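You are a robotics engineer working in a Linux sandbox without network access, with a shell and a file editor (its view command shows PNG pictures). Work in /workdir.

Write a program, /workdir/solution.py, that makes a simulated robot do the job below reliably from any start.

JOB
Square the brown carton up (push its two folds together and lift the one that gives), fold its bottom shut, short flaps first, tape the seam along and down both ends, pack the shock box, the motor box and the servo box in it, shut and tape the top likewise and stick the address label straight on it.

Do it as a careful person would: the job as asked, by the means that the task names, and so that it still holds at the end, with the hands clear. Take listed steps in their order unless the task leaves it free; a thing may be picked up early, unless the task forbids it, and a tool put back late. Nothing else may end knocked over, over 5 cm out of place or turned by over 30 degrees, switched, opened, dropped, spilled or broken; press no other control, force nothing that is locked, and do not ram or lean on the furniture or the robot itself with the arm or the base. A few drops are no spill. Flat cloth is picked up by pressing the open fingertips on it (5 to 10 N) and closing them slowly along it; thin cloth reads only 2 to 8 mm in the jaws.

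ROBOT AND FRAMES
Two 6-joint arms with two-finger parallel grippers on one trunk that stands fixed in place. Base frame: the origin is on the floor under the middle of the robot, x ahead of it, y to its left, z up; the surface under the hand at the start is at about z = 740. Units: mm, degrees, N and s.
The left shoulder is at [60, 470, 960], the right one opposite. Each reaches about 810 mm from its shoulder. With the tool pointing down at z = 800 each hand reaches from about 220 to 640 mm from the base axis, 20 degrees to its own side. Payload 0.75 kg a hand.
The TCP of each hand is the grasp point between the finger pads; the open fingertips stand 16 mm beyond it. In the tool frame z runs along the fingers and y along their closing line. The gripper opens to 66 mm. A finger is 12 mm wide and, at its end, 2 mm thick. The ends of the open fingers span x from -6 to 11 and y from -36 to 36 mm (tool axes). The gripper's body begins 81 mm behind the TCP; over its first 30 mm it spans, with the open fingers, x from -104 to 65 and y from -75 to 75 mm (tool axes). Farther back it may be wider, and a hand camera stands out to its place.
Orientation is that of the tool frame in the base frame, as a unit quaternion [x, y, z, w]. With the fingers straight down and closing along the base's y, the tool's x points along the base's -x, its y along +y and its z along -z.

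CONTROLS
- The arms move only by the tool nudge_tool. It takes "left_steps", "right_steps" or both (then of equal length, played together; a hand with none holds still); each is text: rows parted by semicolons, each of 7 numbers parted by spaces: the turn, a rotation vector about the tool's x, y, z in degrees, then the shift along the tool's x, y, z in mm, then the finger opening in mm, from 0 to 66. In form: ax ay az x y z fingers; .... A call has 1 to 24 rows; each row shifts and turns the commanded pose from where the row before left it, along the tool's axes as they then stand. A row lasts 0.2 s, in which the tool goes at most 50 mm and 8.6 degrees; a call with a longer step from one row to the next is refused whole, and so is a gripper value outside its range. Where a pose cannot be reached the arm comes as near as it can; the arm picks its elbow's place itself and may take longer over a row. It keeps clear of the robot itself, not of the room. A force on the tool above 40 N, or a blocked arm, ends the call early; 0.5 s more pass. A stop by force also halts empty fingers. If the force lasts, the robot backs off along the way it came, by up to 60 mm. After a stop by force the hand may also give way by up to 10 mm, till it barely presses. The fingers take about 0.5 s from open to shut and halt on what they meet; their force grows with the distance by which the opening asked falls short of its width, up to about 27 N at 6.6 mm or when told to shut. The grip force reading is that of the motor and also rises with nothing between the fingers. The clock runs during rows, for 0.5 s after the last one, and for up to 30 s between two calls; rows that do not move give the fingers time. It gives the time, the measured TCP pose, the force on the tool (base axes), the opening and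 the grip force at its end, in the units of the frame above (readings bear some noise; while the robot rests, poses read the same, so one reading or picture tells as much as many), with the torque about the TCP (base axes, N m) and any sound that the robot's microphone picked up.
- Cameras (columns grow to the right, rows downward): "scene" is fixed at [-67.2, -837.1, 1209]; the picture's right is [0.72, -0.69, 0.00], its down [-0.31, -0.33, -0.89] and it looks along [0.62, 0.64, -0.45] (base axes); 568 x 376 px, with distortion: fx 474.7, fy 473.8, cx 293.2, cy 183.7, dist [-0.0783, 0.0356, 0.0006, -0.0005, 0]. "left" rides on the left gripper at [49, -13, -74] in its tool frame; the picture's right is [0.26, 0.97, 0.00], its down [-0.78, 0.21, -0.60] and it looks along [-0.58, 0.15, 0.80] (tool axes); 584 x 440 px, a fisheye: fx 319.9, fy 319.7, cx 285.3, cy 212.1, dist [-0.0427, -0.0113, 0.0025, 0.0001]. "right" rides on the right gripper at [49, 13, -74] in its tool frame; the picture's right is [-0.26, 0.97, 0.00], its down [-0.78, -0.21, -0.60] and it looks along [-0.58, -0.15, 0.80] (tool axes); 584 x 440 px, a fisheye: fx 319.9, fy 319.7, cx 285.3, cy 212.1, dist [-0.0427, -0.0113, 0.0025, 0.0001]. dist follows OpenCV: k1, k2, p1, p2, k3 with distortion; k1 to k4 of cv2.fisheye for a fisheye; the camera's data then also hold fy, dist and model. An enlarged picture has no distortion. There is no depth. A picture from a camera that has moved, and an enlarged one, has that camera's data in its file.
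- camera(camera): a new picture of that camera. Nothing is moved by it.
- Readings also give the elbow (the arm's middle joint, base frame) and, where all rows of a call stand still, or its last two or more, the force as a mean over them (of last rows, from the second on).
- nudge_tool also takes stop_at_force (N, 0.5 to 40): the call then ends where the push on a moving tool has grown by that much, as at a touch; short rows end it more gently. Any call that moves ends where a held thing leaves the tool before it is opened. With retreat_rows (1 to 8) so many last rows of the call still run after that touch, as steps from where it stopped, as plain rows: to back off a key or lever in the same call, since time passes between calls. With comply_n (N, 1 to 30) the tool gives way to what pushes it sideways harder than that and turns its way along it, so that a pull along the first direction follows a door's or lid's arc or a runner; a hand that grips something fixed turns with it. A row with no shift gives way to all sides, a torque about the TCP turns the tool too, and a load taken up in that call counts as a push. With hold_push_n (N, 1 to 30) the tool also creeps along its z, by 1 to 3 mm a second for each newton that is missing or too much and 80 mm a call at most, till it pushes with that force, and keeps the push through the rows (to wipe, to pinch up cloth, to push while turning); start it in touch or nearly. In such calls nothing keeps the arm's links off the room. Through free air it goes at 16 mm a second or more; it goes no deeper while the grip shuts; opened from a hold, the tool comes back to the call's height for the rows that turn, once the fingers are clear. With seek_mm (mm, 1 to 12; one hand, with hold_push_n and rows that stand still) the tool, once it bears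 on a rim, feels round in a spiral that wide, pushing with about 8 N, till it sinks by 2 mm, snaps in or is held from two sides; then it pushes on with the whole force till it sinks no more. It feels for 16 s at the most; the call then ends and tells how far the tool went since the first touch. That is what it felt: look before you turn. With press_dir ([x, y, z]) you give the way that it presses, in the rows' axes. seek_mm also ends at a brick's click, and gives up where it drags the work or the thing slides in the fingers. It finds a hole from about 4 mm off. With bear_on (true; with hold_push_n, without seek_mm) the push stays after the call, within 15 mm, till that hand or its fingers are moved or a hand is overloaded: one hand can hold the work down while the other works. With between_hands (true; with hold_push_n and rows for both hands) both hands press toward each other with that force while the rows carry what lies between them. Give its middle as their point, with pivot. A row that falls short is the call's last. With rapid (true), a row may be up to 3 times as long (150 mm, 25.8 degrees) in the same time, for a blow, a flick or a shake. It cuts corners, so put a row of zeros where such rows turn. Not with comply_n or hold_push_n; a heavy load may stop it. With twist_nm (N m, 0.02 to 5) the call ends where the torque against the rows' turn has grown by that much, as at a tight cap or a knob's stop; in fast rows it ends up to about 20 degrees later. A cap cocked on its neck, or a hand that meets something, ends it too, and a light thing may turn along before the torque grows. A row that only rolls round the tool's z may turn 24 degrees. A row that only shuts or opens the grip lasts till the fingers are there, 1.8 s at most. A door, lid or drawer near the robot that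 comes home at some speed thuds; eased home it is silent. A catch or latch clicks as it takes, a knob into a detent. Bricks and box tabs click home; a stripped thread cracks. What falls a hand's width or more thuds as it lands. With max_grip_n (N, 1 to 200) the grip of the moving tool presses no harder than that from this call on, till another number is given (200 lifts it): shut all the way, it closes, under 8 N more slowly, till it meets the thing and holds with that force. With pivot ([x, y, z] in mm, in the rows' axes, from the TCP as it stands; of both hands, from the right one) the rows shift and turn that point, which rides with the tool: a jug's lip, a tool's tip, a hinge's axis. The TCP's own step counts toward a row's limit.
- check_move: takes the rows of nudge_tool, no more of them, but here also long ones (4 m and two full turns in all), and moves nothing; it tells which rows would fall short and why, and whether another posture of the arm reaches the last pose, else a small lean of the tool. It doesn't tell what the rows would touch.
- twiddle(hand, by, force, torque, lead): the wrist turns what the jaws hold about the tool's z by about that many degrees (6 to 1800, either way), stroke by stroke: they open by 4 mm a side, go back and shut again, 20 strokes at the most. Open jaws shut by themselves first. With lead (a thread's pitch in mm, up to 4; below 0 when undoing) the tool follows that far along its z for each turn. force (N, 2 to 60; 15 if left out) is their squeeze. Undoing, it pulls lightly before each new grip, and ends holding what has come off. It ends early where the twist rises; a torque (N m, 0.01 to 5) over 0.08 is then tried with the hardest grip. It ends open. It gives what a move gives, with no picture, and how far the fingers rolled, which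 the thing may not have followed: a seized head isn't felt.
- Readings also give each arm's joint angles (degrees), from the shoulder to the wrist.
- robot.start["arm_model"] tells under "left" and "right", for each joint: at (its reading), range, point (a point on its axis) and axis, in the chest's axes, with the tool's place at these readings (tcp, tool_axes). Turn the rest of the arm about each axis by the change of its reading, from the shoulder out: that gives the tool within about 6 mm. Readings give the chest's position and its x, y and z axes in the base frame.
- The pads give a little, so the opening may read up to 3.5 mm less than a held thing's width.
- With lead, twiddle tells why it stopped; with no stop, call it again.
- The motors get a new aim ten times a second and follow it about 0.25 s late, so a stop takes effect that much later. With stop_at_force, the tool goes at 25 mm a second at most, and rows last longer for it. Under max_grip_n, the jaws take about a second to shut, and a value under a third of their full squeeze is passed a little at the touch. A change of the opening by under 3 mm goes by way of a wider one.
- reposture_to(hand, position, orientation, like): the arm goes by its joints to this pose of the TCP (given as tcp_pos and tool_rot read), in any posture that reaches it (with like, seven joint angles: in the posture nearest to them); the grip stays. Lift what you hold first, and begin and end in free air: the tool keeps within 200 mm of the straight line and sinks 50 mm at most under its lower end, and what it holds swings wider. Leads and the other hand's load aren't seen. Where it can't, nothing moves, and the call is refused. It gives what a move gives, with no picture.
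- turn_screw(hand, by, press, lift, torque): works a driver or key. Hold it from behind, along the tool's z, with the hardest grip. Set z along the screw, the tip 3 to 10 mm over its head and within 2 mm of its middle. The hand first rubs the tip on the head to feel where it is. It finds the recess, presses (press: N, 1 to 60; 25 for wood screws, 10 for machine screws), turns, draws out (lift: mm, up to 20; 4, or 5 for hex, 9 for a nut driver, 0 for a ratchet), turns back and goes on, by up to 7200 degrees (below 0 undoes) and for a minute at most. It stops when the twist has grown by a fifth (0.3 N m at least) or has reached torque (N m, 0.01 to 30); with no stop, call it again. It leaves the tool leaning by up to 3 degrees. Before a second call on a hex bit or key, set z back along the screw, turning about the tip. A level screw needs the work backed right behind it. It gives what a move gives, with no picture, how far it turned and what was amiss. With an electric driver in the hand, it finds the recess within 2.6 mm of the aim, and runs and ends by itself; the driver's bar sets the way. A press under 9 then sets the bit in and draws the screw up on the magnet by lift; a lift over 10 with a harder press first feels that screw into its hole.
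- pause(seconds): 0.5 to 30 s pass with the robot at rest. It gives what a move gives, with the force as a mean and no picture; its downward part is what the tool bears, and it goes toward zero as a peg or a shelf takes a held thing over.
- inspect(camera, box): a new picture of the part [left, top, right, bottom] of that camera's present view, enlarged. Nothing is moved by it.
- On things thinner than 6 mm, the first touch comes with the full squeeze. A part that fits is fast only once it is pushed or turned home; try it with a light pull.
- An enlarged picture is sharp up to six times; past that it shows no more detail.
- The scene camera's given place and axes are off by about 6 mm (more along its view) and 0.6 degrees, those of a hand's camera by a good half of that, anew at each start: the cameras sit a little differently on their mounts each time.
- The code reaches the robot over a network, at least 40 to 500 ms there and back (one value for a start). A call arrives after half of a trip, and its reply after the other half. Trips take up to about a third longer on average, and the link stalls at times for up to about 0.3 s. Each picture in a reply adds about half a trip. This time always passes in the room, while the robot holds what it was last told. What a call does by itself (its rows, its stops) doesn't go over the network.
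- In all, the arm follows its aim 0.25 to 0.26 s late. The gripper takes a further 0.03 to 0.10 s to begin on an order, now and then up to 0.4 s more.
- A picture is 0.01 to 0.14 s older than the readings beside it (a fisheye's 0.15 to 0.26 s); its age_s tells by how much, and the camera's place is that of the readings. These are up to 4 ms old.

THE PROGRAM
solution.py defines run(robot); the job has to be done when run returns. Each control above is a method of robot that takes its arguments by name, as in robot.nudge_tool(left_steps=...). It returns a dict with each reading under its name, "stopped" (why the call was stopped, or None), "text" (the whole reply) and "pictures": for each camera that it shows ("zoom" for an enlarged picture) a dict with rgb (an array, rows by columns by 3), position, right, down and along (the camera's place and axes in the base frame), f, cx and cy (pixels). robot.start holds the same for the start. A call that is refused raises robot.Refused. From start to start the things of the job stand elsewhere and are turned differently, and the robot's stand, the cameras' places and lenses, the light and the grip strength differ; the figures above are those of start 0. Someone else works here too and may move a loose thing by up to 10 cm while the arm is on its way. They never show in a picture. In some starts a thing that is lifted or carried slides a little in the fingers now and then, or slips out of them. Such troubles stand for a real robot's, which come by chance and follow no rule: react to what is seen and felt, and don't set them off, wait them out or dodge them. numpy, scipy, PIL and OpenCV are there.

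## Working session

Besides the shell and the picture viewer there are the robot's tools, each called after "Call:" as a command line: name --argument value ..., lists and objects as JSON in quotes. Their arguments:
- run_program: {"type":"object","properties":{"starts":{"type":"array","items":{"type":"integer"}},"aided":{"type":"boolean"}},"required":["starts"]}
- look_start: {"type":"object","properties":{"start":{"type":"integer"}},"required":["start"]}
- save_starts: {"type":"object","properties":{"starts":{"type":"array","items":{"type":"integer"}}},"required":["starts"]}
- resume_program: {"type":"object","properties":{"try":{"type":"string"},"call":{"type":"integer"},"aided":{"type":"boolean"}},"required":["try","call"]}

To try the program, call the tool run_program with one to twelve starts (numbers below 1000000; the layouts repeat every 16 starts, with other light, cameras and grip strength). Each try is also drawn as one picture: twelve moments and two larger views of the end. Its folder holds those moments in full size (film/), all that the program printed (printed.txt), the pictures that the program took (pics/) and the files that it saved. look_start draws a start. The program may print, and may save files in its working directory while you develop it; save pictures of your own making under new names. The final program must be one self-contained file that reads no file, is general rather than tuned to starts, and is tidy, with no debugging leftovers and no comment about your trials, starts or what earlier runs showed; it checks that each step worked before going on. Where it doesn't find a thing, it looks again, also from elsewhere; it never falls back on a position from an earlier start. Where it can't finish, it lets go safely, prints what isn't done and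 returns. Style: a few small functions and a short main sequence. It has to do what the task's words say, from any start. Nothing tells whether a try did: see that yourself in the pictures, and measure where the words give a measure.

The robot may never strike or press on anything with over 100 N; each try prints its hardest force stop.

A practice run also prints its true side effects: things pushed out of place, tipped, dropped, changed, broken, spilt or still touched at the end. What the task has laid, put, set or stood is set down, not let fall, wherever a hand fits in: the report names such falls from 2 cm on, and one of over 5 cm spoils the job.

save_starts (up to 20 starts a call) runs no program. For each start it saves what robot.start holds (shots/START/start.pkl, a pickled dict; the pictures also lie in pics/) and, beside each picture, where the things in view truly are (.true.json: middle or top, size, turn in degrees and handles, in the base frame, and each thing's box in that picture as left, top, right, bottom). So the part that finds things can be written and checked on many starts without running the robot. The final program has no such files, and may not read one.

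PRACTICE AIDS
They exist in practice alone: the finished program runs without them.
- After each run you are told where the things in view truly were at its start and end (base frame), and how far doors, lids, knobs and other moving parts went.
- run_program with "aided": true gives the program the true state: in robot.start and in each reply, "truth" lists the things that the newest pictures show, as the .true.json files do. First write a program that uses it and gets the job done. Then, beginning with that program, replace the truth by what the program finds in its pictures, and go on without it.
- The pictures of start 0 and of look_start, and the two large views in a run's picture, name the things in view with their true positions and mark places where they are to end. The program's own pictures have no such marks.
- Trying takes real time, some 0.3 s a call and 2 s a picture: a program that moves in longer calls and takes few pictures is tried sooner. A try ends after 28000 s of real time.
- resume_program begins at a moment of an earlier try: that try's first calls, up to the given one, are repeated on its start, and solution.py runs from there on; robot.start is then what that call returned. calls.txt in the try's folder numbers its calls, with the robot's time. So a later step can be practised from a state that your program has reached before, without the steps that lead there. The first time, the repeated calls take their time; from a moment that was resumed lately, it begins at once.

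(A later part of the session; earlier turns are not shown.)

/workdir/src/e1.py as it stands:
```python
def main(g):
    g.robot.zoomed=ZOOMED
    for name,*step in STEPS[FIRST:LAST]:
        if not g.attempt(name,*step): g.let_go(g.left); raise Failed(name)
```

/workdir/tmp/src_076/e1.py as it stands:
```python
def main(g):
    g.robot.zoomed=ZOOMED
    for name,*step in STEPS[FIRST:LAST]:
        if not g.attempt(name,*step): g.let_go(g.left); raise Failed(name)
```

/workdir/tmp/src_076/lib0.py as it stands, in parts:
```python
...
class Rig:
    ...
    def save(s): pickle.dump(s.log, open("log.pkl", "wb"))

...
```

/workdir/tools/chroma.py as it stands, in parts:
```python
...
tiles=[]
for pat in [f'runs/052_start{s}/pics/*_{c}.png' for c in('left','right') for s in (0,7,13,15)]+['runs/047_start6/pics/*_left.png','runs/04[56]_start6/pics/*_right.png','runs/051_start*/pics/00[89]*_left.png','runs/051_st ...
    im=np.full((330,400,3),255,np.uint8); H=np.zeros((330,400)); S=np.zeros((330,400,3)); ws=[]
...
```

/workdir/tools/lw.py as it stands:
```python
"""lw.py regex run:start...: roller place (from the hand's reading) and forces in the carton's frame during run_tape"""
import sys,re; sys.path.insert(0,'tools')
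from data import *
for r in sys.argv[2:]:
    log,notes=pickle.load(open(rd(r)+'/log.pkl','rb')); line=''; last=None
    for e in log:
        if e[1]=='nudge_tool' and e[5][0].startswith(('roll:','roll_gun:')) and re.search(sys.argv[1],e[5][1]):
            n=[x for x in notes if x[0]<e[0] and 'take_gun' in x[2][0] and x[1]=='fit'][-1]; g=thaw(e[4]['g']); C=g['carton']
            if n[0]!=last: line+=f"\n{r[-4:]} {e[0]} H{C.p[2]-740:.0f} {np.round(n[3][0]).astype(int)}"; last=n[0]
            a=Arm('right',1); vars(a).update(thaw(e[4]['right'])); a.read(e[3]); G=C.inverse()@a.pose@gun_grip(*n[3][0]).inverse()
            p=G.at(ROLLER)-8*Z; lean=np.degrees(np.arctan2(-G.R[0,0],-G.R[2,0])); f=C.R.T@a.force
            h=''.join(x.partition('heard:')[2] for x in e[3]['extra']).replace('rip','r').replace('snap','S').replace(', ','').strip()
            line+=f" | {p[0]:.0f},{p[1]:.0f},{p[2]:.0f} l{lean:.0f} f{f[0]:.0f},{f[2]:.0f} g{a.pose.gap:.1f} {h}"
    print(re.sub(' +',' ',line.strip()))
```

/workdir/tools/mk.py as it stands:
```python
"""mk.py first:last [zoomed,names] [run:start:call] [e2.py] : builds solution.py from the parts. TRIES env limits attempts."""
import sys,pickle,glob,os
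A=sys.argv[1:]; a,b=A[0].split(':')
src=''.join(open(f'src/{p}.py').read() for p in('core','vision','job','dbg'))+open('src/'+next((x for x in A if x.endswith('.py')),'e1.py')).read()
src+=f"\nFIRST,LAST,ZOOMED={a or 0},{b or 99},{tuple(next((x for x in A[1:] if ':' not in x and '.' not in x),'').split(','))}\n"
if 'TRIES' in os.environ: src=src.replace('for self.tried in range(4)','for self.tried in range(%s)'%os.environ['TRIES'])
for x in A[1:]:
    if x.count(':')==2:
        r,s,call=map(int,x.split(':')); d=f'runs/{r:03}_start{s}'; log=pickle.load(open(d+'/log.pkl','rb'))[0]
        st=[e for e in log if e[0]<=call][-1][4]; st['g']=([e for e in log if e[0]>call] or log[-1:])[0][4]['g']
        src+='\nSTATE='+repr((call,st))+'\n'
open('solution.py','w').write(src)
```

View /workdir/tmp/end_076.png

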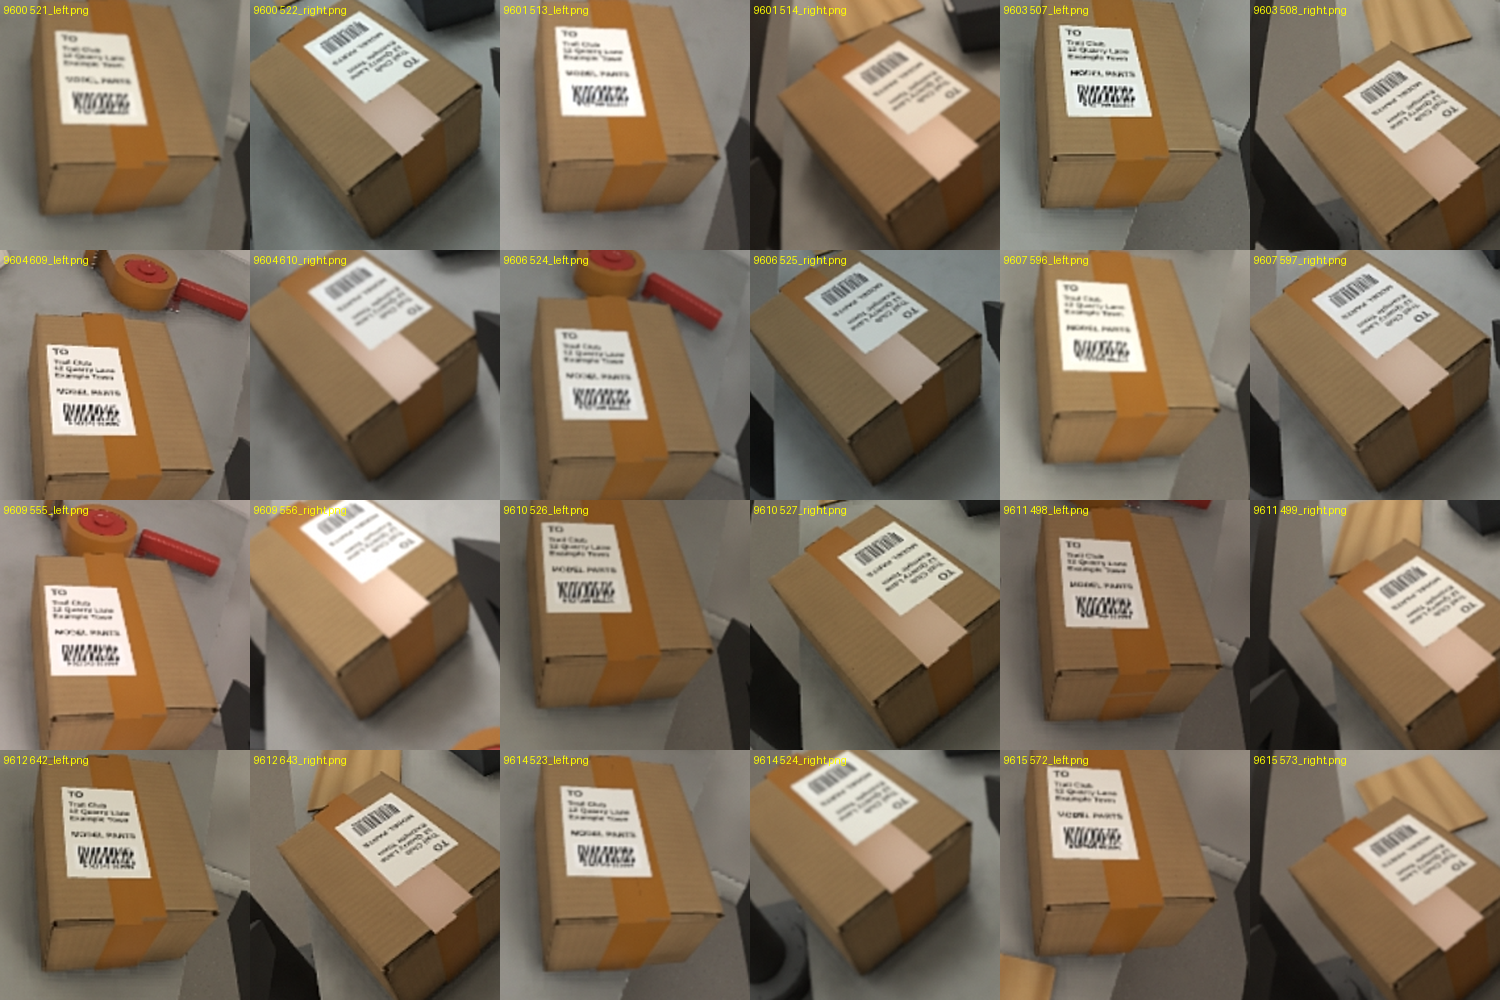

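View /workdir/tmp/bottom_076.png

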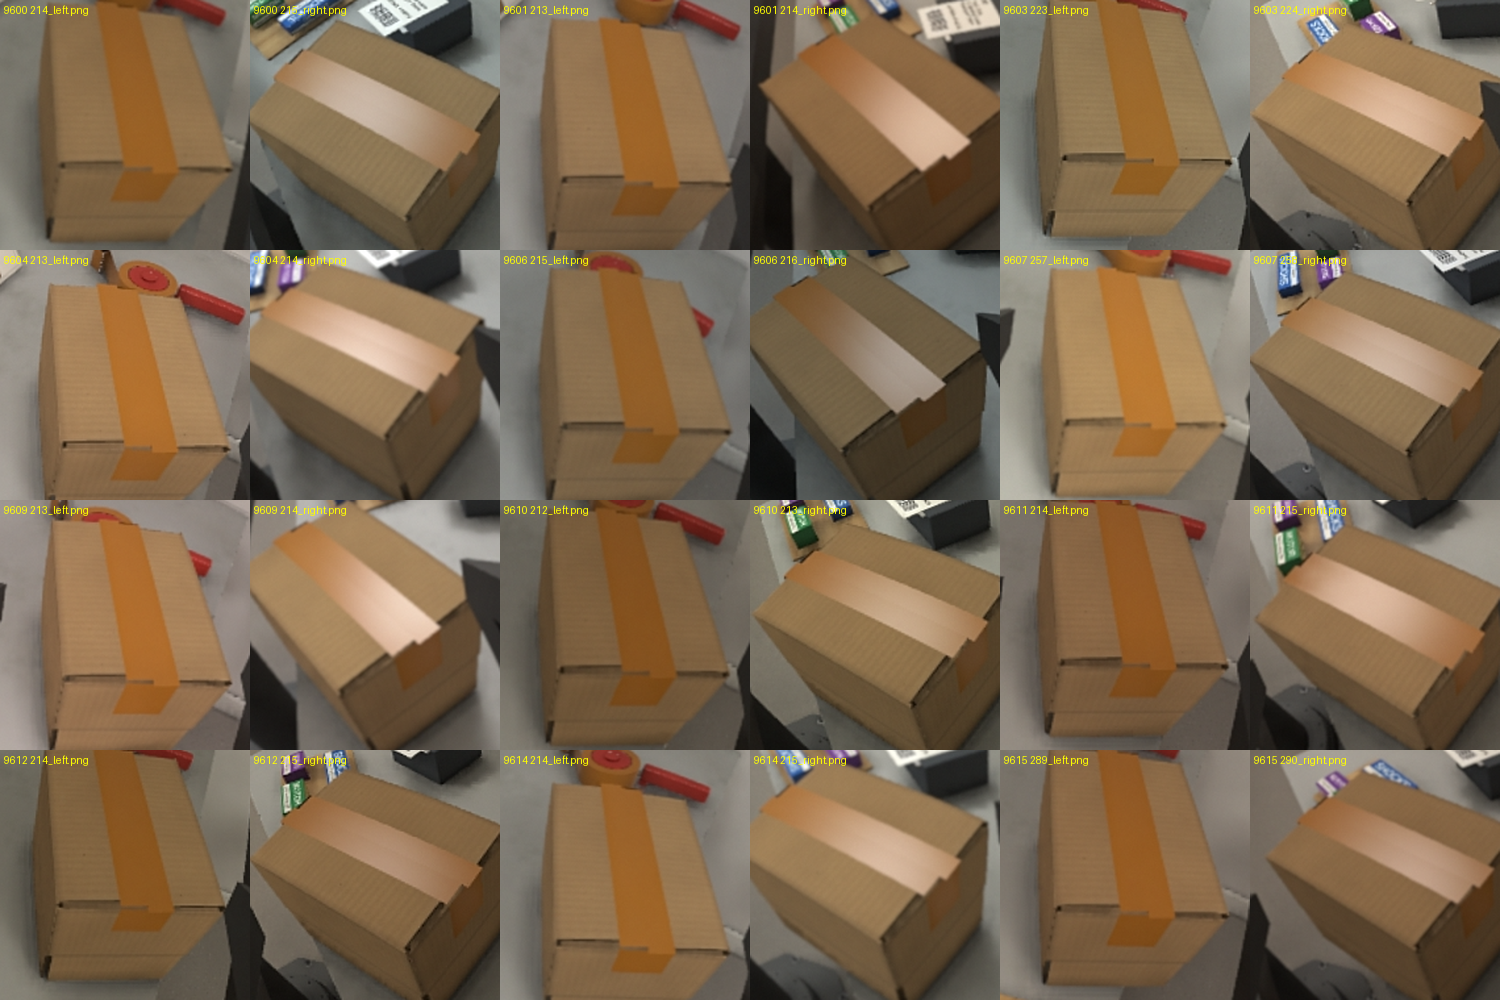

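View /workdir/tmp/inside_076.png

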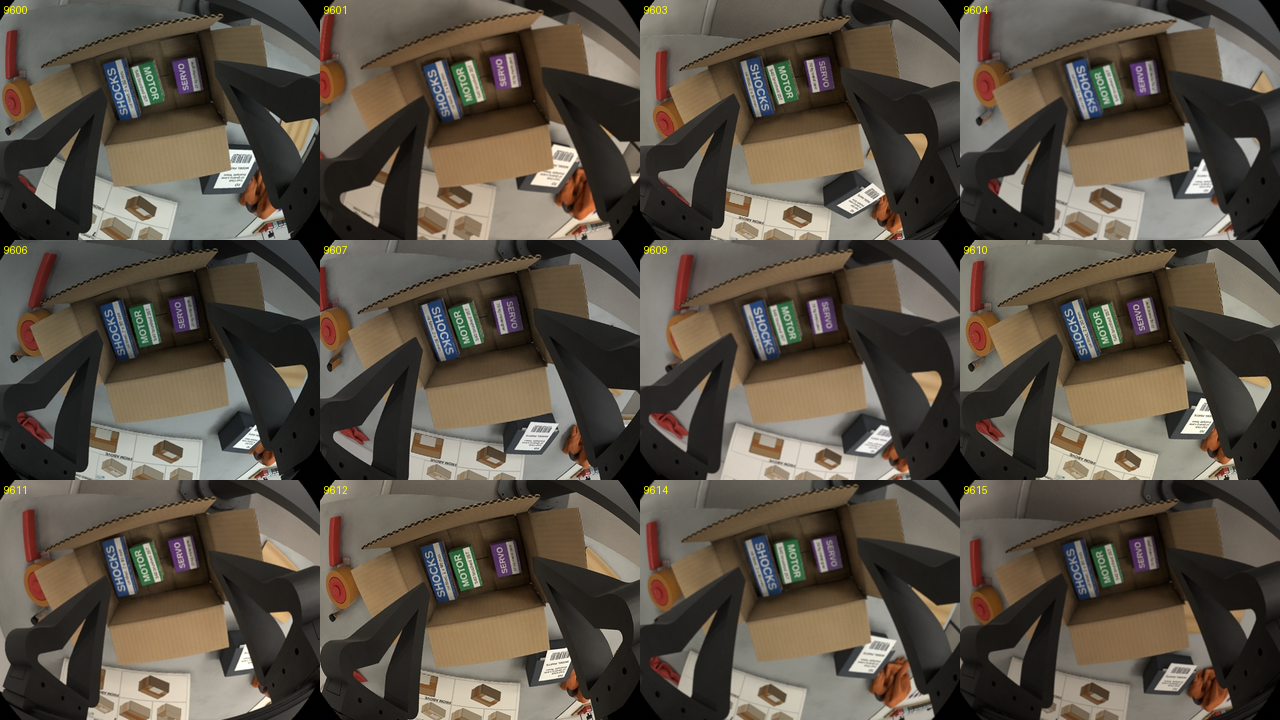

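```bash
cd /workdir && for s in 9612 9615 9607 9604 9609; do echo $s; ls runs/076_start$s/pics | grep png | sed 's/_left.png/L/;s/_right.png/R/' | tr '\n' ' '; echo; done; ls runs/076_start9612/film; cat > tools/m2.py <<'E'
import sys,glob
from PIL import Image, ImageDraw
d=glob.glob(f'runs/*{sys.argv[1]}')[-1]+'/pics/'
fs=[glob.glob(d+f'{int(n):03}_*.png')[0] for n in sys.argv[2:]]
M=Image.new('RGB',(390*4,294*-(-len(fs)//4)))
for i,f in enumerate(fs):
    t=Image.open(f).resize((390,294),Image.LANCZOS); ImageDraw.Draw(t).text((4,4),f.split('/')[-1],fill='yellow'); M.paste(t,((i%4)*390,(i//4)*294))
M.save('tmp/m.jpg',quality=88)
E
```

```text
9612
000L 000R 000_scene.png 007L 008R 012L 013R 017L 018R 024L 025R 030L 031R 035L 036R 042L 043R 050R 061R 098L 099R 103L 104R 124L 125R 136L 137R 146L 156R 160R 172R 176L 214L 215R 228L 229R 241L 242R 252L 253R 270L 271R 277L 289L 290R 296R 308R 312L 313R 319R 331R 335L 347L 348R 354R 366R 370L 371R 388L 389R 399L 400R 408L 418R 421R 432R 436L 461R 464R 475R 479L 509R 512R 524R 527L 552R 555R 566R 569L 605L 606R 611L 621R 642L 643R 
9615
000L 000R 000_scene.png 007L 008R 012L 013R 017L 018R 024L 025R 030L 031R 035L 036R 042L 043R 050R 060R 084R 094R 132L 133R 136L 137R 156L 157R 168L 169R 178L 188R 191R 203R 207L 233R 237R 249R 252L 289L 290R 303L 304R 316L 317R 329L 330R 347L 348R 351L 352R 358R 370R 374L 386L 387R 393R 396R 407R 412L 413R 419R 431R 435L 436R 453L 454R 463L 464R 473L 482R 485R 497R 500L 535L 536R 542L 551R 572L 573R 
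9607
000L 000R 000_scene.png 007L 008R 012L 013R 017L 018R 024L 025R 030L 031R 035L 036R 042L 043R 050R 059R 070R 080R 103R 112R 148L 149R 153L 154R 171L 172R 183L 184R 193L 203R 206R 218R 221L 257L 258R 270L 271R 275L 276R 279L 280R 289L 290R 293L 294R 306L 307R 319L 320R 333L 334R 351L 352R 357L 369L 370R 376R 388R 392L 402L 403R 410R 421R 425L 437L 438R 444R 456R 460L 461R 478L 479R 488L 489R 498L 507R 510R 522R 525L 560L 561R 567L 575R 596L 597R 
9604
000L 000R 000_scene.png 007L 008R 012L 013R 017L 018R 024L 025R 030L 031R 035L 036R 042L 043R 050R 060R 099L 100R 103L 104R 123L 124R 135L 136R 145L 155R 159R 171R 175L 213L 214R 227L 228R 240L 241R 254L 255R 272L 273R 278L 289L 290R 296R 300R 313L 314R 318R 321L 322R 328R 340R 344L 347L 364L 365R 368R 373L 384L 385R 391R 406L 407R 410R 413L 414R 421R 432R 436L 447L 448R 454R 465R 470L 471R 488L 489R 498L 499R 507L 517R 520R 531R 534L 570L 571R 576L 589R 609L 610R 
9609
000L 000R 000_scene.png 007L 008R 012L 013R 017L 018R 024L 025R 030L 031R 035L 036R 042L 043R 050R 060R 098L 099R 102L 103R 122L 123R 134L 135R 144L 154R 158R 171R 174L 213L 214R 226L 227R 239L 240R 253L 254R 270L 271R 276L 288L 289R 296R 307R 311L 323L 324R 331R 342R 346L 358L 359R 365R 377R 381L 382R 403L 404R 415L 416R 425L 434R 437R 449R 464R 467R 478R 481L 517L 518R 523L 535R 555L 556R 
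00_0s.png
01_59s.png
02_105s.png
03_176s.png
04_246s.png
05_400s.png
06_560s.png
07_817s.png
08_963s.png
09_1185s.png
10_1388s.png
11_1653s.png
```

```bash
cd /workdir && python3 tools/m2.py 9612 418 461 509 552 436 479 527 569 432 475 524 566
```

```text
(no output)
```

View /workdir/tmp/m.jpg

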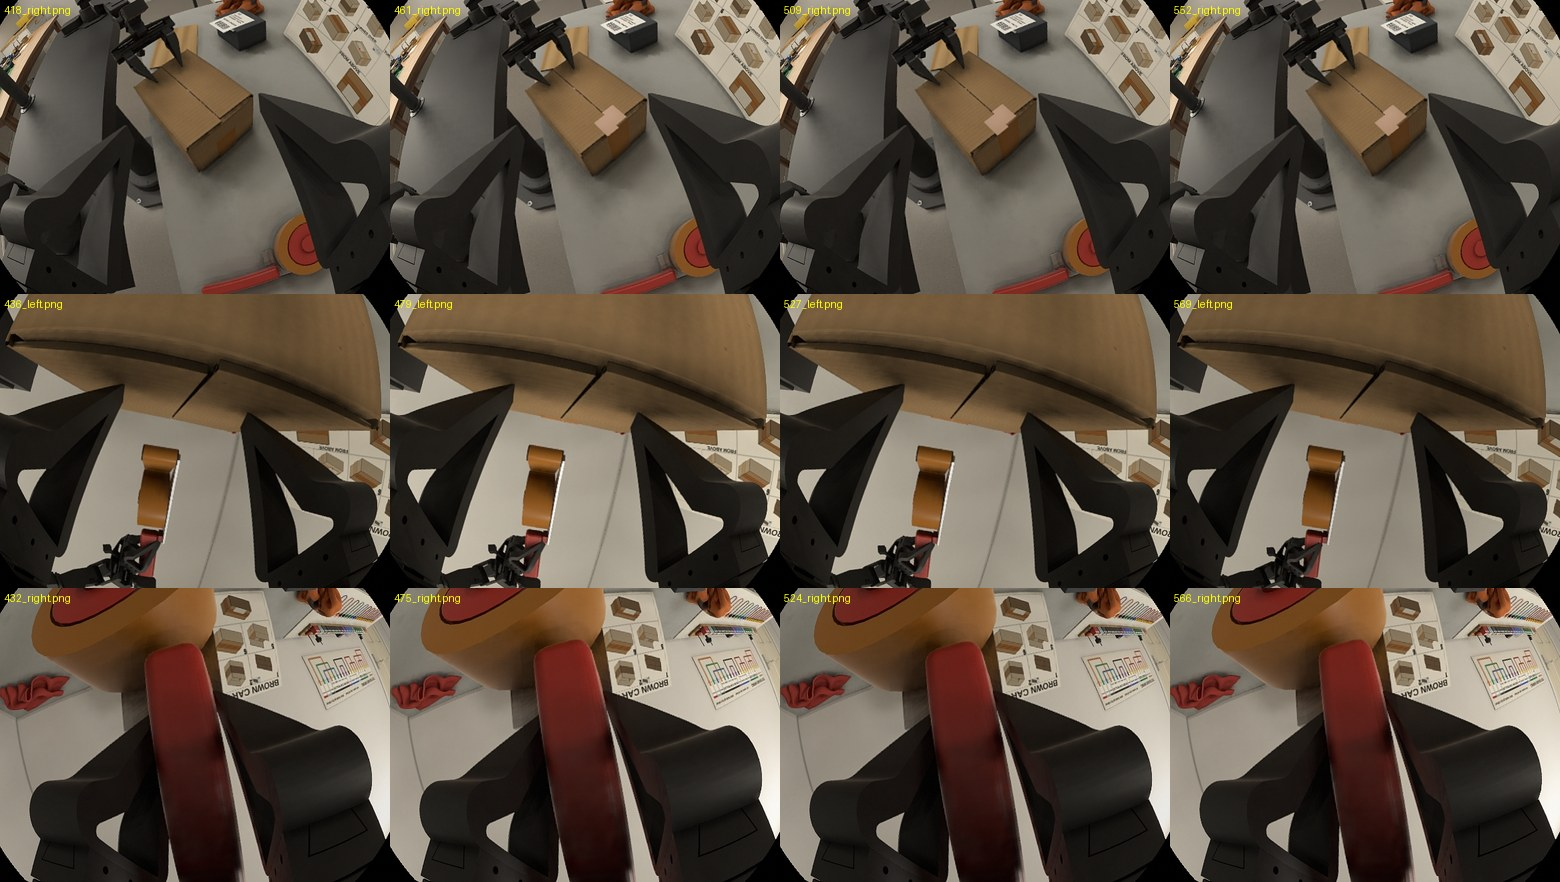

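```bash
cd /workdir && for d in runs/076_*; do echo $d $(stat -c %y $d/pics/007_left.png | cut -c12-19) $(stat -c %y $d/film.png | cut -c12-19); done; nproc; python3 tools/mk.py : && tail -3 solution.py; cat tools/fails.sh
```

```text
runs/076_start9600 00:00:00 00:00:00
runs/076_start9601 00:00:00 00:00:00
runs/076_start9603 00:00:00 00:00:00
runs/076_start9604 00:00:00 00:00:00
runs/076_start9606 00:00:00 00:00:00
runs/076_start9607 00:00:00 00:00:00
runs/076_start9609 00:00:00 00:00:00
runs/076_start9610 00:00:00 00:00:00
runs/076_start9611 00:00:00 00:00:00
runs/076_start9612 00:00:00 00:00:00
runs/076_start9614 00:00:00 00:00:00
runs/076_start9615 00:00:00 00:00:00
2
        if not g.attempt(name,*step): g.let_go(g.left); raise Failed(name)

FIRST,LAST,ZOOMED=0,99,('',)
for d in runs/$(printf %03d $1)_*; do s=${d##*start}; [ -f $d/log.pkl ] && { echo -n "$s: "; ONLY='FAIL|x$' python3 tools/v.py $1:$s t 0 9999 | grep -E '^[0-9]+ (FAIL|x .*(stopped|reach|thud))' | sed 's/require:19 //; s/FAIL //' | cut -c1-${2:-150} | tr '\n' ';'; echo; }; done
```

Call:
run_program --starts '[9612,9615,9607,8006]' --aided true

```text
start 9612: the program ran to its end; ended at 1286 s after 454 calls; force stops 0; side effects: none; picture: runs/077_start9612/film.png
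truly, at the start (base frame, mm): brown carton middle [410.0, -236.0, 742.0], turned -73.0 degrees; shock box middle [421.0, 56.0, 758.0], turned -105.0 degrees; brown carton inside top [367.0, -249.0, 818.0], turned -73.0 degrees; motor box middle [328.0, 19.0, 767.0], turned -105.0 degrees; servo box middle [359.0, 131.0, 762.0], turned -105.0 degrees; address label middle [559.0, -17.0, 815.0], turned -75.0 degrees; brown carton back wall middle [454.0, -379.0, 751.0], turned to 178.0 degrees (shut 90.0, open 0.0); brown carton back bottom flap middle [370.0, -406.0, 751.0], turned to 0.0 degrees (shut 90.0, open 0.0); brown carton back top flap middle [539.0, -353.0, 751.0], turned to 0.0 degrees (shut 90.0, open 0.0); brown carton left wall middle [401.0, -208.0, 748.0], turned to 2.0 degrees (shut 90.0, open 0.0); brown carton front bottom flap middle [325.0, -263.0, 742.0], turned to 0.0 degrees (shut 90.0, open 0.0); brown carton front top flap middle [495.0, -210.0, 742.0], turned to 0.0 degrees (shut 90.0, open 0.0); brown carton left bottom flap middle [320.0, -233.0, 748.0], turned to 0.0 degrees (shut 90.0, open 0.0); brown carton left top flap middle [482.0, -182.0, 748.0], turned to 0.0 degrees (shut 90.0, open 0.0); spares board middle [378.0, 57.0, 743.0], turned -105.0 degrees; red tape gun middle [446.0, -610.0, 769.0], turned 2.0 degrees
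truly, at the end (base frame, mm): brown carton middle [441.0, -229.0, 792.0], turned -66.0 degrees; address label middle [387.0, -244.0, 846.0], turned -156.0 degrees; brown carton right top flap middle [398.0, -325.0, 838.0], turned to 91.9 degrees (shut 90.0, open 0.0); brown carton left top flap middle [344.0, -199.0, 839.0], turned to 90.1 degrees (shut 90.0, open 0.0); brown carton right wall middle [414.0, -360.0, 792.0], turned to 88.7 degrees (shut 90.0, open 0.0); brown carton left wall middle [327.0, -164.0, 792.0], turned to 88.7 degrees (shut 90.0, open 0.0); brown carton back top flap middle [336.0, -279.0, 843.0], turned to 89.7 degrees (shut 90.0, open 0.0); brown carton front top flap middle [406.0, -245.0, 843.0], turned to 90.4 degrees (shut 90.0, open 0.0); red tape gun middle [456.0, -614.0, 769.0], turned 1.0 degrees; spares board middle [378.0, 57.0, 743.0], turned -105.0 degrees; brown carton back wall middle [301.0, -295.0, 792.0], turned to 91.3 degrees (shut 90.0, open 0.0); label feeder middle [585.0, -11.0, 777.0], turned -75.0 degrees
truly, parts that move: brown carton back wall turns from 90 (shut) to 0 (open) degrees: 178 at the start, 45 to 178 on the way, 91.3 at the end; brown carton back bottom flap turns from 90 (shut) to 0 (open) degrees: 0 at the start, -50.6 to 90.4 on the way, 90 at the end; brown carton back top flap turns from 90 (shut) to 0 (open) degrees: 0 at the start, -21.2 to 90.4 on the way, 89.7 at the end; brown carton left wall turns from 90 (shut) to 0 (open) degrees: 2 at the start, 2 to 135 on the way, 88.7 at the end; brown carton front bottom flap turns from 90 (shut) to 0 (open) degrees: 0 at the start, -2.6 to 90.4 on the way, 90 at the end; brown carton front top flap turns from 90 (shut) to 0 (open) degrees: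 0 at the start, -108.7 to 90.4 on the way, 90.4 at the end; brown carton left bottom flap turns from 90 (shut) to 0 (open) degrees: 0 at the start, 0 to 153.6 on the way, 89.7 at the end; brown carton left top flap turns from 90 (shut) to 0 (open) degrees: 0 at the start, -73.2 to 141.1 on the way, 90.1 at the end

start 9615: the program ran to its end; ended at 614 s after 274 calls; force stops 0; side effects: none; picture: runs/077_start9615/film.png
truly, at the start (base frame, mm): brown carton middle [488.0, -320.0, 742.0], turned -84.0 degrees; shock box middle [464.0, -8.0, 758.0], turned -81.0 degrees; brown carton inside top [443.0, -324.0, 818.0], turned -84.0 degrees; motor box middle [395.0, -80.0, 767.0], turned -81.0 degrees; servo box middle [376.0, 35.0, 762.0], turned -81.0 degrees; address label middle [611.0, -78.0, 815.0], turned -91.0 degrees; spares board middle [424.0, -24.0, 743.0], turned -81.0 degrees; brown carton left bottom flap middle [400.0, -299.0, 748.0], turned to 0.0 degrees (shut 90.0, open 0.0); brown carton front bottom flap middle [399.0, -329.0, 742.0], turned to 0.0 degrees (shut 90.0, open 0.0); brown carton left wall middle [485.0, -290.0, 748.0], turned to 2.0 degrees (shut 90.0, open 0.0); brown carton back bottom flap middle [415.0, -478.0, 751.0], turned to 0.0 degrees (shut 90.0, open 0.0); brown carton back wall middle [503.0, -469.0, 751.0], turned to 178.0 degrees (shut 90.0, open 0.0); brown carton left top flap middle [569.0, -281.0, 748.0], turned to 0.0 degrees (shut 90.0, open 0.0); brown carton right bottom flap middle [422.0, -508.0, 744.0], turned to -0.0 degrees (shut 90.0, open 0.0); brown carton front top flap middle [576.0, -311.0, 742.0], turned to 0.0 degrees (shut 90.0, open 0.0); brown carton back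 top flap middle [592.0, -460.0, 751.0], turned to 0.0 degrees (shut 90.0, open 0.0)
truly, at the end (base frame, mm): brown carton middle [316.0, -331.0, 866.0], turned -60.0 degrees; shock box middle [464.0, -6.0, 758.0], turned -81.0 degrees; brown carton inside top [382.0, -293.0, 911.0], turned -60.0 degrees; motor box middle [373.0, -39.0, 767.0], turned -82.0 degrees; servo box middle [376.0, 37.0, 762.0], turned -81.0 degrees; address label middle [611.0, -78.0, 815.0], turned -91.0 degrees; brown carton left bottom flap middle [349.0, -237.0, 912.0], turned to 92.4 degrees (shut 90.0, open 0.0); brown carton left wall middle [331.0, -203.0, 866.0], turned to 87.4 degrees (shut 90.0, open 0.0); brown carton front bottom flap middle [349.0, -312.0, 917.0], turned to 90.3 degrees (shut 90.0, open 0.0); brown carton back bottom flap middle [419.0, -279.0, 917.0], turned to 90.3 degrees (shut 90.0, open 0.0); brown carton right bottom flap middle [420.0, -354.0, 912.0], turned to 91.3 degrees (shut 90.0, open 0.0); brown carton right wall middle [437.0, -388.0, 866.0], turned to 87.4 degrees (shut 90.0, open 0.0); brown carton back wall middle [452.0, -260.0, 866.0], turned to 92.6 degrees (shut 90.0, open 0.0)
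truly, parts that move: brown carton left bottom flap turns from 90 (shut) to 0 (open) degrees: 0 at the start, 0 to 154.2 on the way, 92.4 at the end; brown carton front bottom flap turns from 90 (shut) to 0 (open) degrees: 0 at the start, -3 to 90.4 on the way, 90.3 at the end; brown carton left wall turns from 90 (shut) to 0 (open) degrees: 2 at the start, 2 to 135 on the way, 87.4 at the end; brown carton back bottom flap turns from 90 (shut) to 0 (open) degrees: 0 at the start, -56.4 to 90.4 on the way, 90.3 at the end; brown carton back wall turns from 90 (shut) to 0 (open) degrees: 178 at the start, 45 to 178 on the way, 92.6 at the end; brown carton left top flap turns from 90 (shut) to 0 (open) degrees: 0 at the start, -0.1 to 1.4 on the way, 1.1 at the end; brown carton right bottom flap turns from 90 (shut) to 0 (open) degrees: -0 at the start, -0.1 to 152.2 on the way, 91.3 at the end; brown carton front top flap turns from 90 (shut) to 0 (open) degrees: 0 at the start, -2.2 to 4.5 on the way, -0.3 at the end

start 9607: the program ran to its end; ended at 1352 s after 531 calls; force stops 0; side effects: none; picture: runs/077_start9607/film.png
truly, at the start (base frame, mm): brown carton middle [464.0, -270.0, 742.0], turned -45.0 degrees; shock box middle [330.0, 169.0, 758.0], turned 78.0 degrees; brown carton inside top [432.0, -301.0, 818.0], turned -45.0 degrees; motor box middle [421.0, 211.0, 767.0], turned 78.0 degrees; servo box middle [397.0, 97.0, 762.0], turned 78.0 degrees; address label middle [592.0, -30.0, 815.0], turned -87.0 degrees; spares board middle [374.0, 170.0, 743.0], turned 78.0 degrees; brown carton left bottom flap middle [383.0, -308.0, 748.0], turned to 0.0 degrees (shut 90.0, open 0.0); brown carton left wall middle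 [443.0, -249.0, 748.0], turned to 2.0 degrees (shut 90.0, open 0.0); brown carton front bottom flap middle [401.0, -332.0, 742.0], turned to 0.0 degrees (shut 90.0, open 0.0); brown carton left top flap middle [504.0, -189.0, 748.0], turned to 0.0 degrees (shut 90.0, open 0.0); brown carton front top flap middle [527.0, -208.0, 742.0], turned to 0.0 degrees (shut 90.0, open 0.0); brown carton back bottom flap middle [506.0, -439.0, 751.0], turned to 0.0 degrees (shut 90.0, open 0.0); brown carton back wall middle [569.0, -377.0, 751.0], turned to 178.0 degrees (shut 90.0, open 0.0); label feeder middle [618.0, -29.0, 777.0], turned -87.0 degrees; brown carton back top flap middle [633.0, -315.0, 751.0], turned to 0.0 degrees (shut 90.0, open 0.0)
truly, at the end (base frame, mm): brown carton middle [446.0, -194.0, 792.0], turned -62.0 degrees; address label middle [399.0, -214.0, 845.0], turned -152.0 degrees; brown carton left top flap middle [348.0, -170.0, 839.0], turned to 90.0 degrees (shut 90.0, open 0.0); brown carton right top flap middle [411.0, -292.0, 838.0], turned to 91.7 degrees (shut 90.0, open 0.0); brown carton left wall middle [329.0, -137.0, 792.0], turned to 88.7 degrees (shut 90.0, open 0.0); brown carton right wall middle [429.0, -326.0, 792.0], turned to 88.7 degrees (shut 90.0, open 0.0); brown carton front top flap middle [413.0, -212.0, 843.0], turned to 90.3 degrees (shut 90.0, open 0.0); red tape gun middle [454.0, -559.0, 769.0], turned 4.0 degrees; brown carton back top flap middle [346.0, -251.0, 843.0], turned to 89.9 degrees (shut 90.0, open 0.0); brown carton back wall middle [312.0, -269.0, 792.0], turned to 91.3 degrees (shut 90.0, open 0.0); spares board middle [374.0, 170.0, 743.0], turned 78.0 degrees; label feeder middle [618.0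, -29.0, 777.0], turned -87.0 degrees
truly, parts that move: brown carton left bottom flap turns from 90 (shut) to 0 (open) degrees: 0 at the start, 0 to 157.9 on the way, 89.7 at the end; brown carton left wall turns from 90 (shut) to 0 (open) degrees: 2 at the start, 2 to 135 on the way, 88.7 at the end; brown carton front bottom flap turns from 90 (shut) to 0 (open) degrees: 0 at the start, -2.5 to 90.4 on the way, 90 at the end; brown carton left top flap turns from 90 (shut) to 0 (open) degrees: 0 at the start, -72.2 to 141.3 on the way, 90 at the end; brown carton front top flap turns from 90 (shut) to 0 (open) degrees: 0 at the start, -112.6 to 90.4 on the way, 90.3 at the end; brown carton back bottom flap turns from 90 (shut) to 0 (open) degrees: 0 at the start, -53.4 to 90.4 on the way, 90 at the end; brown carton back wall turns from 90 (shut) to 0 (open) degrees: 178 at the start, 45 to 178 on the way, 91.3 at the end; brown carton back top flap turns from 90 (shut) to 0 (open) degrees: 0 at the start, -20.7 to 90.4 on the way, 89.9 at the end

start 8006: the program ran to its end; ended at 1276 s after 468 calls; force stops 0; side effects: none; picture: runs/077_start8006/film.png
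truly, at the start (base frame, mm): brown carton middle [503.0, -113.0, 742.0], turned -97.0 degrees; shock box middle [409.0, 196.0, 758.0], turned -77.0 degrees; brown carton inside top [459.0, -108.0, 818.0], turned -97.0 degrees; motor box middle [344.0, 120.0, 767.0], turned -77.0 degrees; servo box middle [319.0, 233.0, 762.0], turned -77.0 degrees; address label middle [585.0, 154.0, 815.0], turned -96.0 degrees; spares board middle [370.0, 177.0, 743.0], turned -77.0 degrees; label feeder middle [611.0, 151.0, 777.0], turned -96.0 degrees; brown carton left bottom flap middle [423.0, -73.0, 748.0], turned to 0.0 degrees (shut 90.0, open 0.0); brown carton front bottom flap middle [415.0, -103.0, 742.0], turned to 0.0 degrees (shut 90.0, open 0.0); brown carton back bottom flap middle [398.0, -252.0, 751.0], turned to 0.0 degrees (shut 90.0, open 0.0); brown carton left wall middle [507.0, -83.0, 748.0], turned to 2.0 degrees (shut 90.0, open 0.0); orange t-shirt middle [670.0, 334.0, 775.0], its own corners (two of the hem, then the upper outer ends) [[675.0, 415.0, 742.0], [693.0, 339.0, 741.0], [572.0, 318.0, 741.0], [743.0, 395.0, 743.0]], the middle of its top edge [618.0, 242.0, 742.0], 17% lying open; brown carton back wall middle [486.0, -262.0, 751.0], turned to 178.0 degrees (shut 90.0, open 0.0); brown carton left top flap middle [591.0, -93.0, 748.0], turned to 0.0 degrees (shut 90.0, open 0.0); brown carton front top flap middle [592.0, -124.0, 742.0], turned to 0.0 degrees (shut 90.0, open 0.0)
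truly, at the end (base frame, mm): brown carton middle [444.0, -170.0, 792.0], turned -60.0 degrees; address label middle [396.0, -188.0, 845.0], turned -151.0 degrees; brown carton right top flap middle [411.0, -269.0, 838.0], turned to 91.8 degrees (shut 90.0, open 0.0); brown carton left top flap middle [345.0, -149.0, 839.0], turned to 90.2 degrees (shut 90.0, open 0.0); red tape gun middle [442.0, -478.0, 769.0], turned -13.0 degrees; brown carton right wall middle [431.0, -302.0, 792.0], turned to 88.7 degrees (shut 90.0, open 0.0); brown carton left wall middle [325.0, -116.0, 792.0], turned to 88.7 degrees (shut 90.0, open 0.0); brown carton back top flap middle [345.0, -230.0, 843.0], turned to 89.7 degrees (shut 90.0, open 0.0); brown carton front top flap middle [411.0, -188.0, 843.0], turned to 90.4 degrees (shut 90.0, open 0.0); brown carton back wall middle [312.0, -248.0, 792.0], turned to 91.3 degrees (shut 90.0, open 0.0); spares board middle [371.0, 177.0, 743.0], turned -77.0 degrees; brown carton back bottom flap middle [345.0, -230.0, 742.0], turned to 90.0 degrees (shut 90.0, open 0.0); brown carton front bottom flap middle [411.0, -188.0, 742.0], turned to 90.0 degrees (shut 90.0, open 0.0); label feeder middle [611.0, 151.0, 777.0], turned -96.0 degrees
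truly, parts that move: brown carton left bottom flap turns from 90 (shut) to 0 (open) degrees: 0 at the start, 0 to 156.9 on the way, 89.7 at the end; brown carton front bottom flap turns from 90 (shut) to 0 (open) degrees: 0 at the start, -2.1 to 90.4 on the way, 90 at the end; brown carton back bottom flap turns from 90 (shut) to 0 (open) degrees: 0 at the start, -55.5 to 90.4 on the way, 90 at the end; brown carton left wall turns from 90 (shut) to 0 (open) degrees: 2 at the start, 2 to 135 on the way, 88.7 at the end; brown carton back wall turns from 90 (shut) to 0 (open) degrees: 178 at the start, 45 to 178 on the way, 91.3 at the end; brown carton left top flap turns from 90 (shut) to 0 (open) degrees: 0 at the start, -75 to 141.3 on the way, 90.2 at the end; brown carton front top flap turns from 90 (shut) to 0 (open) degrees: 0 at the start, -114.8 to 90.4 on the way, 90.4 at the end; brown carton back top flap turns from 90 (shut) to 0 (open) degrees: 0 at the start, -21.2 to 90.4 on the way, 89.7 at the end
```

```bash
cd /workdir && bash tools/final.sh | tail -1; cmp solution.py tmp/solution_076.py && echo same; bash tools/fails.sh 77 200; python3 tools/lw.py 'tape_' 77:9615 77:9612; cat tools/v.py | head -40
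```

```text
[] 1468 120
same
8006: 
9607: 426 tape_right_e:1162 tape_seam:1234 ('the tape does not take on the right end',);500 x go:298 travel:302 left hand out of reach, approached as far as the arm can: row 17 (row 17: the arm can't take that pose from this posture; short by 4.0 mm and 3.0 degrees);501 check_reply:293 go:298 ('a hand cannot reach its place',);
9612: 
9615: 56 require:24 check_hold:319 ('the right hand does not hold the flap',);187 require:24 tape_left_en:1195 ('the tape does not take on the left end',);194 x go:298 travel:302 stopped in row 8 (right hand): the held thing left the tool; the commanded pose is now the measured one;196 check_reply:287 go:298 ('stopped in row 8 (right hand): the held thing left the tool; the commanded pose is now the measured one',);218 locate:740 hold_seam:1026 ('the carton does not stand as it should',);223 x let_go:770 right hand out of reach, approached as far as the arm can: row 4 (row 4: joint 5 at its end (1 is at the shoulder); short by 13.0 mm and 0.0 degrees);224 check_reply:293 let_go:770 ('a hand cannot reach its place',);241 locate:740 hold_seam:1026 ('the carton does not stand as it should',);246 x let_go:770 right hand out of reach, approached as far as the arm can: row 4 (row 4: joint 5 at its end (1 is at the shoulder); short by 8.0 mm and 0.0 degrees);247 check_reply:293 let_go:770 ('a hand cannot reach its place',);264 locate:740 hold_seam:1026 ('the carton does not stand as it should',);273 main:0 ('tape the bottom',);
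9615 171 H171 [48 9 -9] | -148,-2,44 l-11 f-4,-1 g21.4 | -122,-3,-56 l-11 f-4,-3 g21.4 | -94,1,-33 l-14 f-6,-7 g23.7 | -91,-0,3 l-14 f-5,-7 g23.7 rr | -94,-2,30 l-14 f0,-7 g21.9 | -91,1,28 l-15 f-3,-2 g21.9 | -75,3,11 l-17 f-5,5 g21.9 rr | 5,4,11 l-16 f-3,5 g21.9 rrr | 66,1,12 l8 f-2,5 g21.7 rrr | 96,2,8 l41 f-5,2 g21.9 r | 104,5,7 l45 f-6,1 g21.9 | 131,5,1 l59 f-7,-6 g22.1 | 130,4,-5 l66 f0,-2 g22.1 | 100,2,-26 l67 f6,-2 g23.5 | 90,4,-40 l68 f6,-2 g23.8
9612 141 H171 [49 -1 -1] | -149,-3,43 l-11 f-5,0 g21.8 | -124,-7,-56 l-11 f-5,-2 g21.8 | -97,-1,-35 l-13 f-7,-9 g24.0 r | -95,-4,3 l-13 f-6,-8 g24.4 rr | -95,-5,29 l-14 f1,-8 g21.7 r | -95,-3,27 l-15 f-3,-2 g21.7 | -79,2,9 l-16 f-4,4 g21.7 r | 3,0,8 l-16 f-3,4 g21.7 rrr | 63,1,8 l8 f-4,0 g21.7 rrr | 97,-0,7 l40 f-6,1 g21.8 rr | 104,0,6 l44 f-6,-1 g21.9 | 130,0,1 l59 f-8,-5 g21.8 | 127,-1,-6 l66 f2,-1 g21.8 | 98,-2,-25 l67 f5,-1 g23.8 rr | 93,-2,-42 l67 f7,-0 g24.6 | 90,-1,-44 l46 f11,-4 g24.7 S
9612 382 H101 [49 14 -1] | -150,-1,41 l-10 f-4,-4 g21.9 | -125,-3,-58 l-10 f-4,-5 g21.9 | -97,0,-39 l-13 f-6,-10 g24.2 rSr | -96,-1,-1 l-13 f-7,-9 g24.2 rr | -96,-3,25 l-14 f-0,-8 g22.6 | -92,-2,24 l-15 f-4,-3 g22.6 | -77,0,8 l-17 f-4,3 g22.1 rrr | 3,-0,7 l-16 f-2,5 g22.1 rr | 64,-2,10 l8 f-3,6 g22.3 rrrr | 97,0,2 l40 f-5,4 g22.3 r | 104,2,1 l45 f-7,2 g22.3 | 128,2,-2 l59 f-7,-4 g22.0 | 128,1,-9 l66 f-1,-2 g22.0 | 101,-1,-32 l67 f6,-2 g24.2 rrrSr | 96,-1,-46 l67 f7,-1 g25.3 r | 93,-2,-43 l46 f11,-3 g25.1 S
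"""v.py run [t lo hi]|[z lo hi cols scale]|[c lo hi]|[m lo hi]: notes, zooms, camera pictures with fits, moves"""
import sys; sys.path.insert(0,'tools')
from data import *
A=sys.argv[1:]; d=rd(A[0] if A else ''); mode=A[1] if len(A)>1 else 't'; lo,hi=(int(A[2]),int(A[3])) if len(A)>3 else (0,9999)
log,notes=pickle.load(open(d+'/log.pkl','rb')); ONLY=os.environ.get('ONLY','.'); import re
def truth(call):
    T={}
    for e in log:
        if e[0]<=call: T.update({t['name'].replace('brown carton ',''):dict(t,call=e[0]) for t in e[3].get('truth',[])})
    return T
if 't' in mode:
    print(d,open(d+'/printed.txt').read().strip()[-900:]); ev=[]
    for c,k,w,o in notes:
        if k=='fit':
            if any(c2==c and k2=='fit' and w2==w and o2[1]>o[1] for c2,k2,w2,o2 in notes) and 'survey' not in ''.join(w): continue
            if 'survey' in ''.join(w) and o[1]<.3: continue
            s=f'{o[0]} q{o[1]:.2f}'
            if w[0].startswith('locate'):
                t=truth(c).get('inside')
                if t: s+=f" true {np.round(t['top'][:2])} {t['yaw']%180:.0f} @{t['call']}"
        else: s=str(o)[:200]
        ev.append((c,k,wh(w),s))
    for e in log:
        if e[3]['extra']: ev.append((e[0],'x',wh(e[5]),' '.join(e[3]['extra'])[:200]))
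    for e in sorted(ev,key=lambda e:e[0]):
        if lo<=e[0]<=hi and re.search(ONLY,e[2]+e[1]): print(re.sub(' +',' ',' '.join(map(str,e))))
if 'm' in mode:
    for e in log:
        if lo<=e[0]<=hi and e[1] in('nudge_tool','pause') and e[4] and re.search(ONLY,' '.join(e[5])):
            s=f"{e[0]} {e[3]['clock']:.0f}s {wh(e[5],1) if not e[5][0].startswith(('roll','travel')) else wh(e[5])}"
            for h in('left','right'):
                if h+'_steps' in e[2]:
                    a=Arm(h,1 if h=='right' else -1); vars(a).update(thaw(e[4][h])); a.read(e[3])
                    s+=f" {h[0].upper()}{np.round(a.goal.p).astype(int)} e{a.pose.p-a.goal.p} a{np.linalg.norm(rotvec(a.goal.R.T@a.pose.R)):.0f} g{a.pose.gap:.1f} f{np.round(a.force).astype(int)}"
            if e[1]!='pause': print(re.sub(' +',' ',s))
if 'z' in mode or 'c' in mode:
    S=[s for s in shots(d) if lo<=s[0]<=hi and ('z' if s[1]=='zoom' else 'c') in mode and s[1]!='scene' and re.search(ONLY,' '.join(s[6]))]; ims=[]
    for s in S:
        lab=f"{s[0]} {wh([x for x in s[6] if not x.startswith('zoom')],1)}"
        if s[1]=='zoom' or 'r' in mode: ims.append(bgr(s[2],lab)); continue
```

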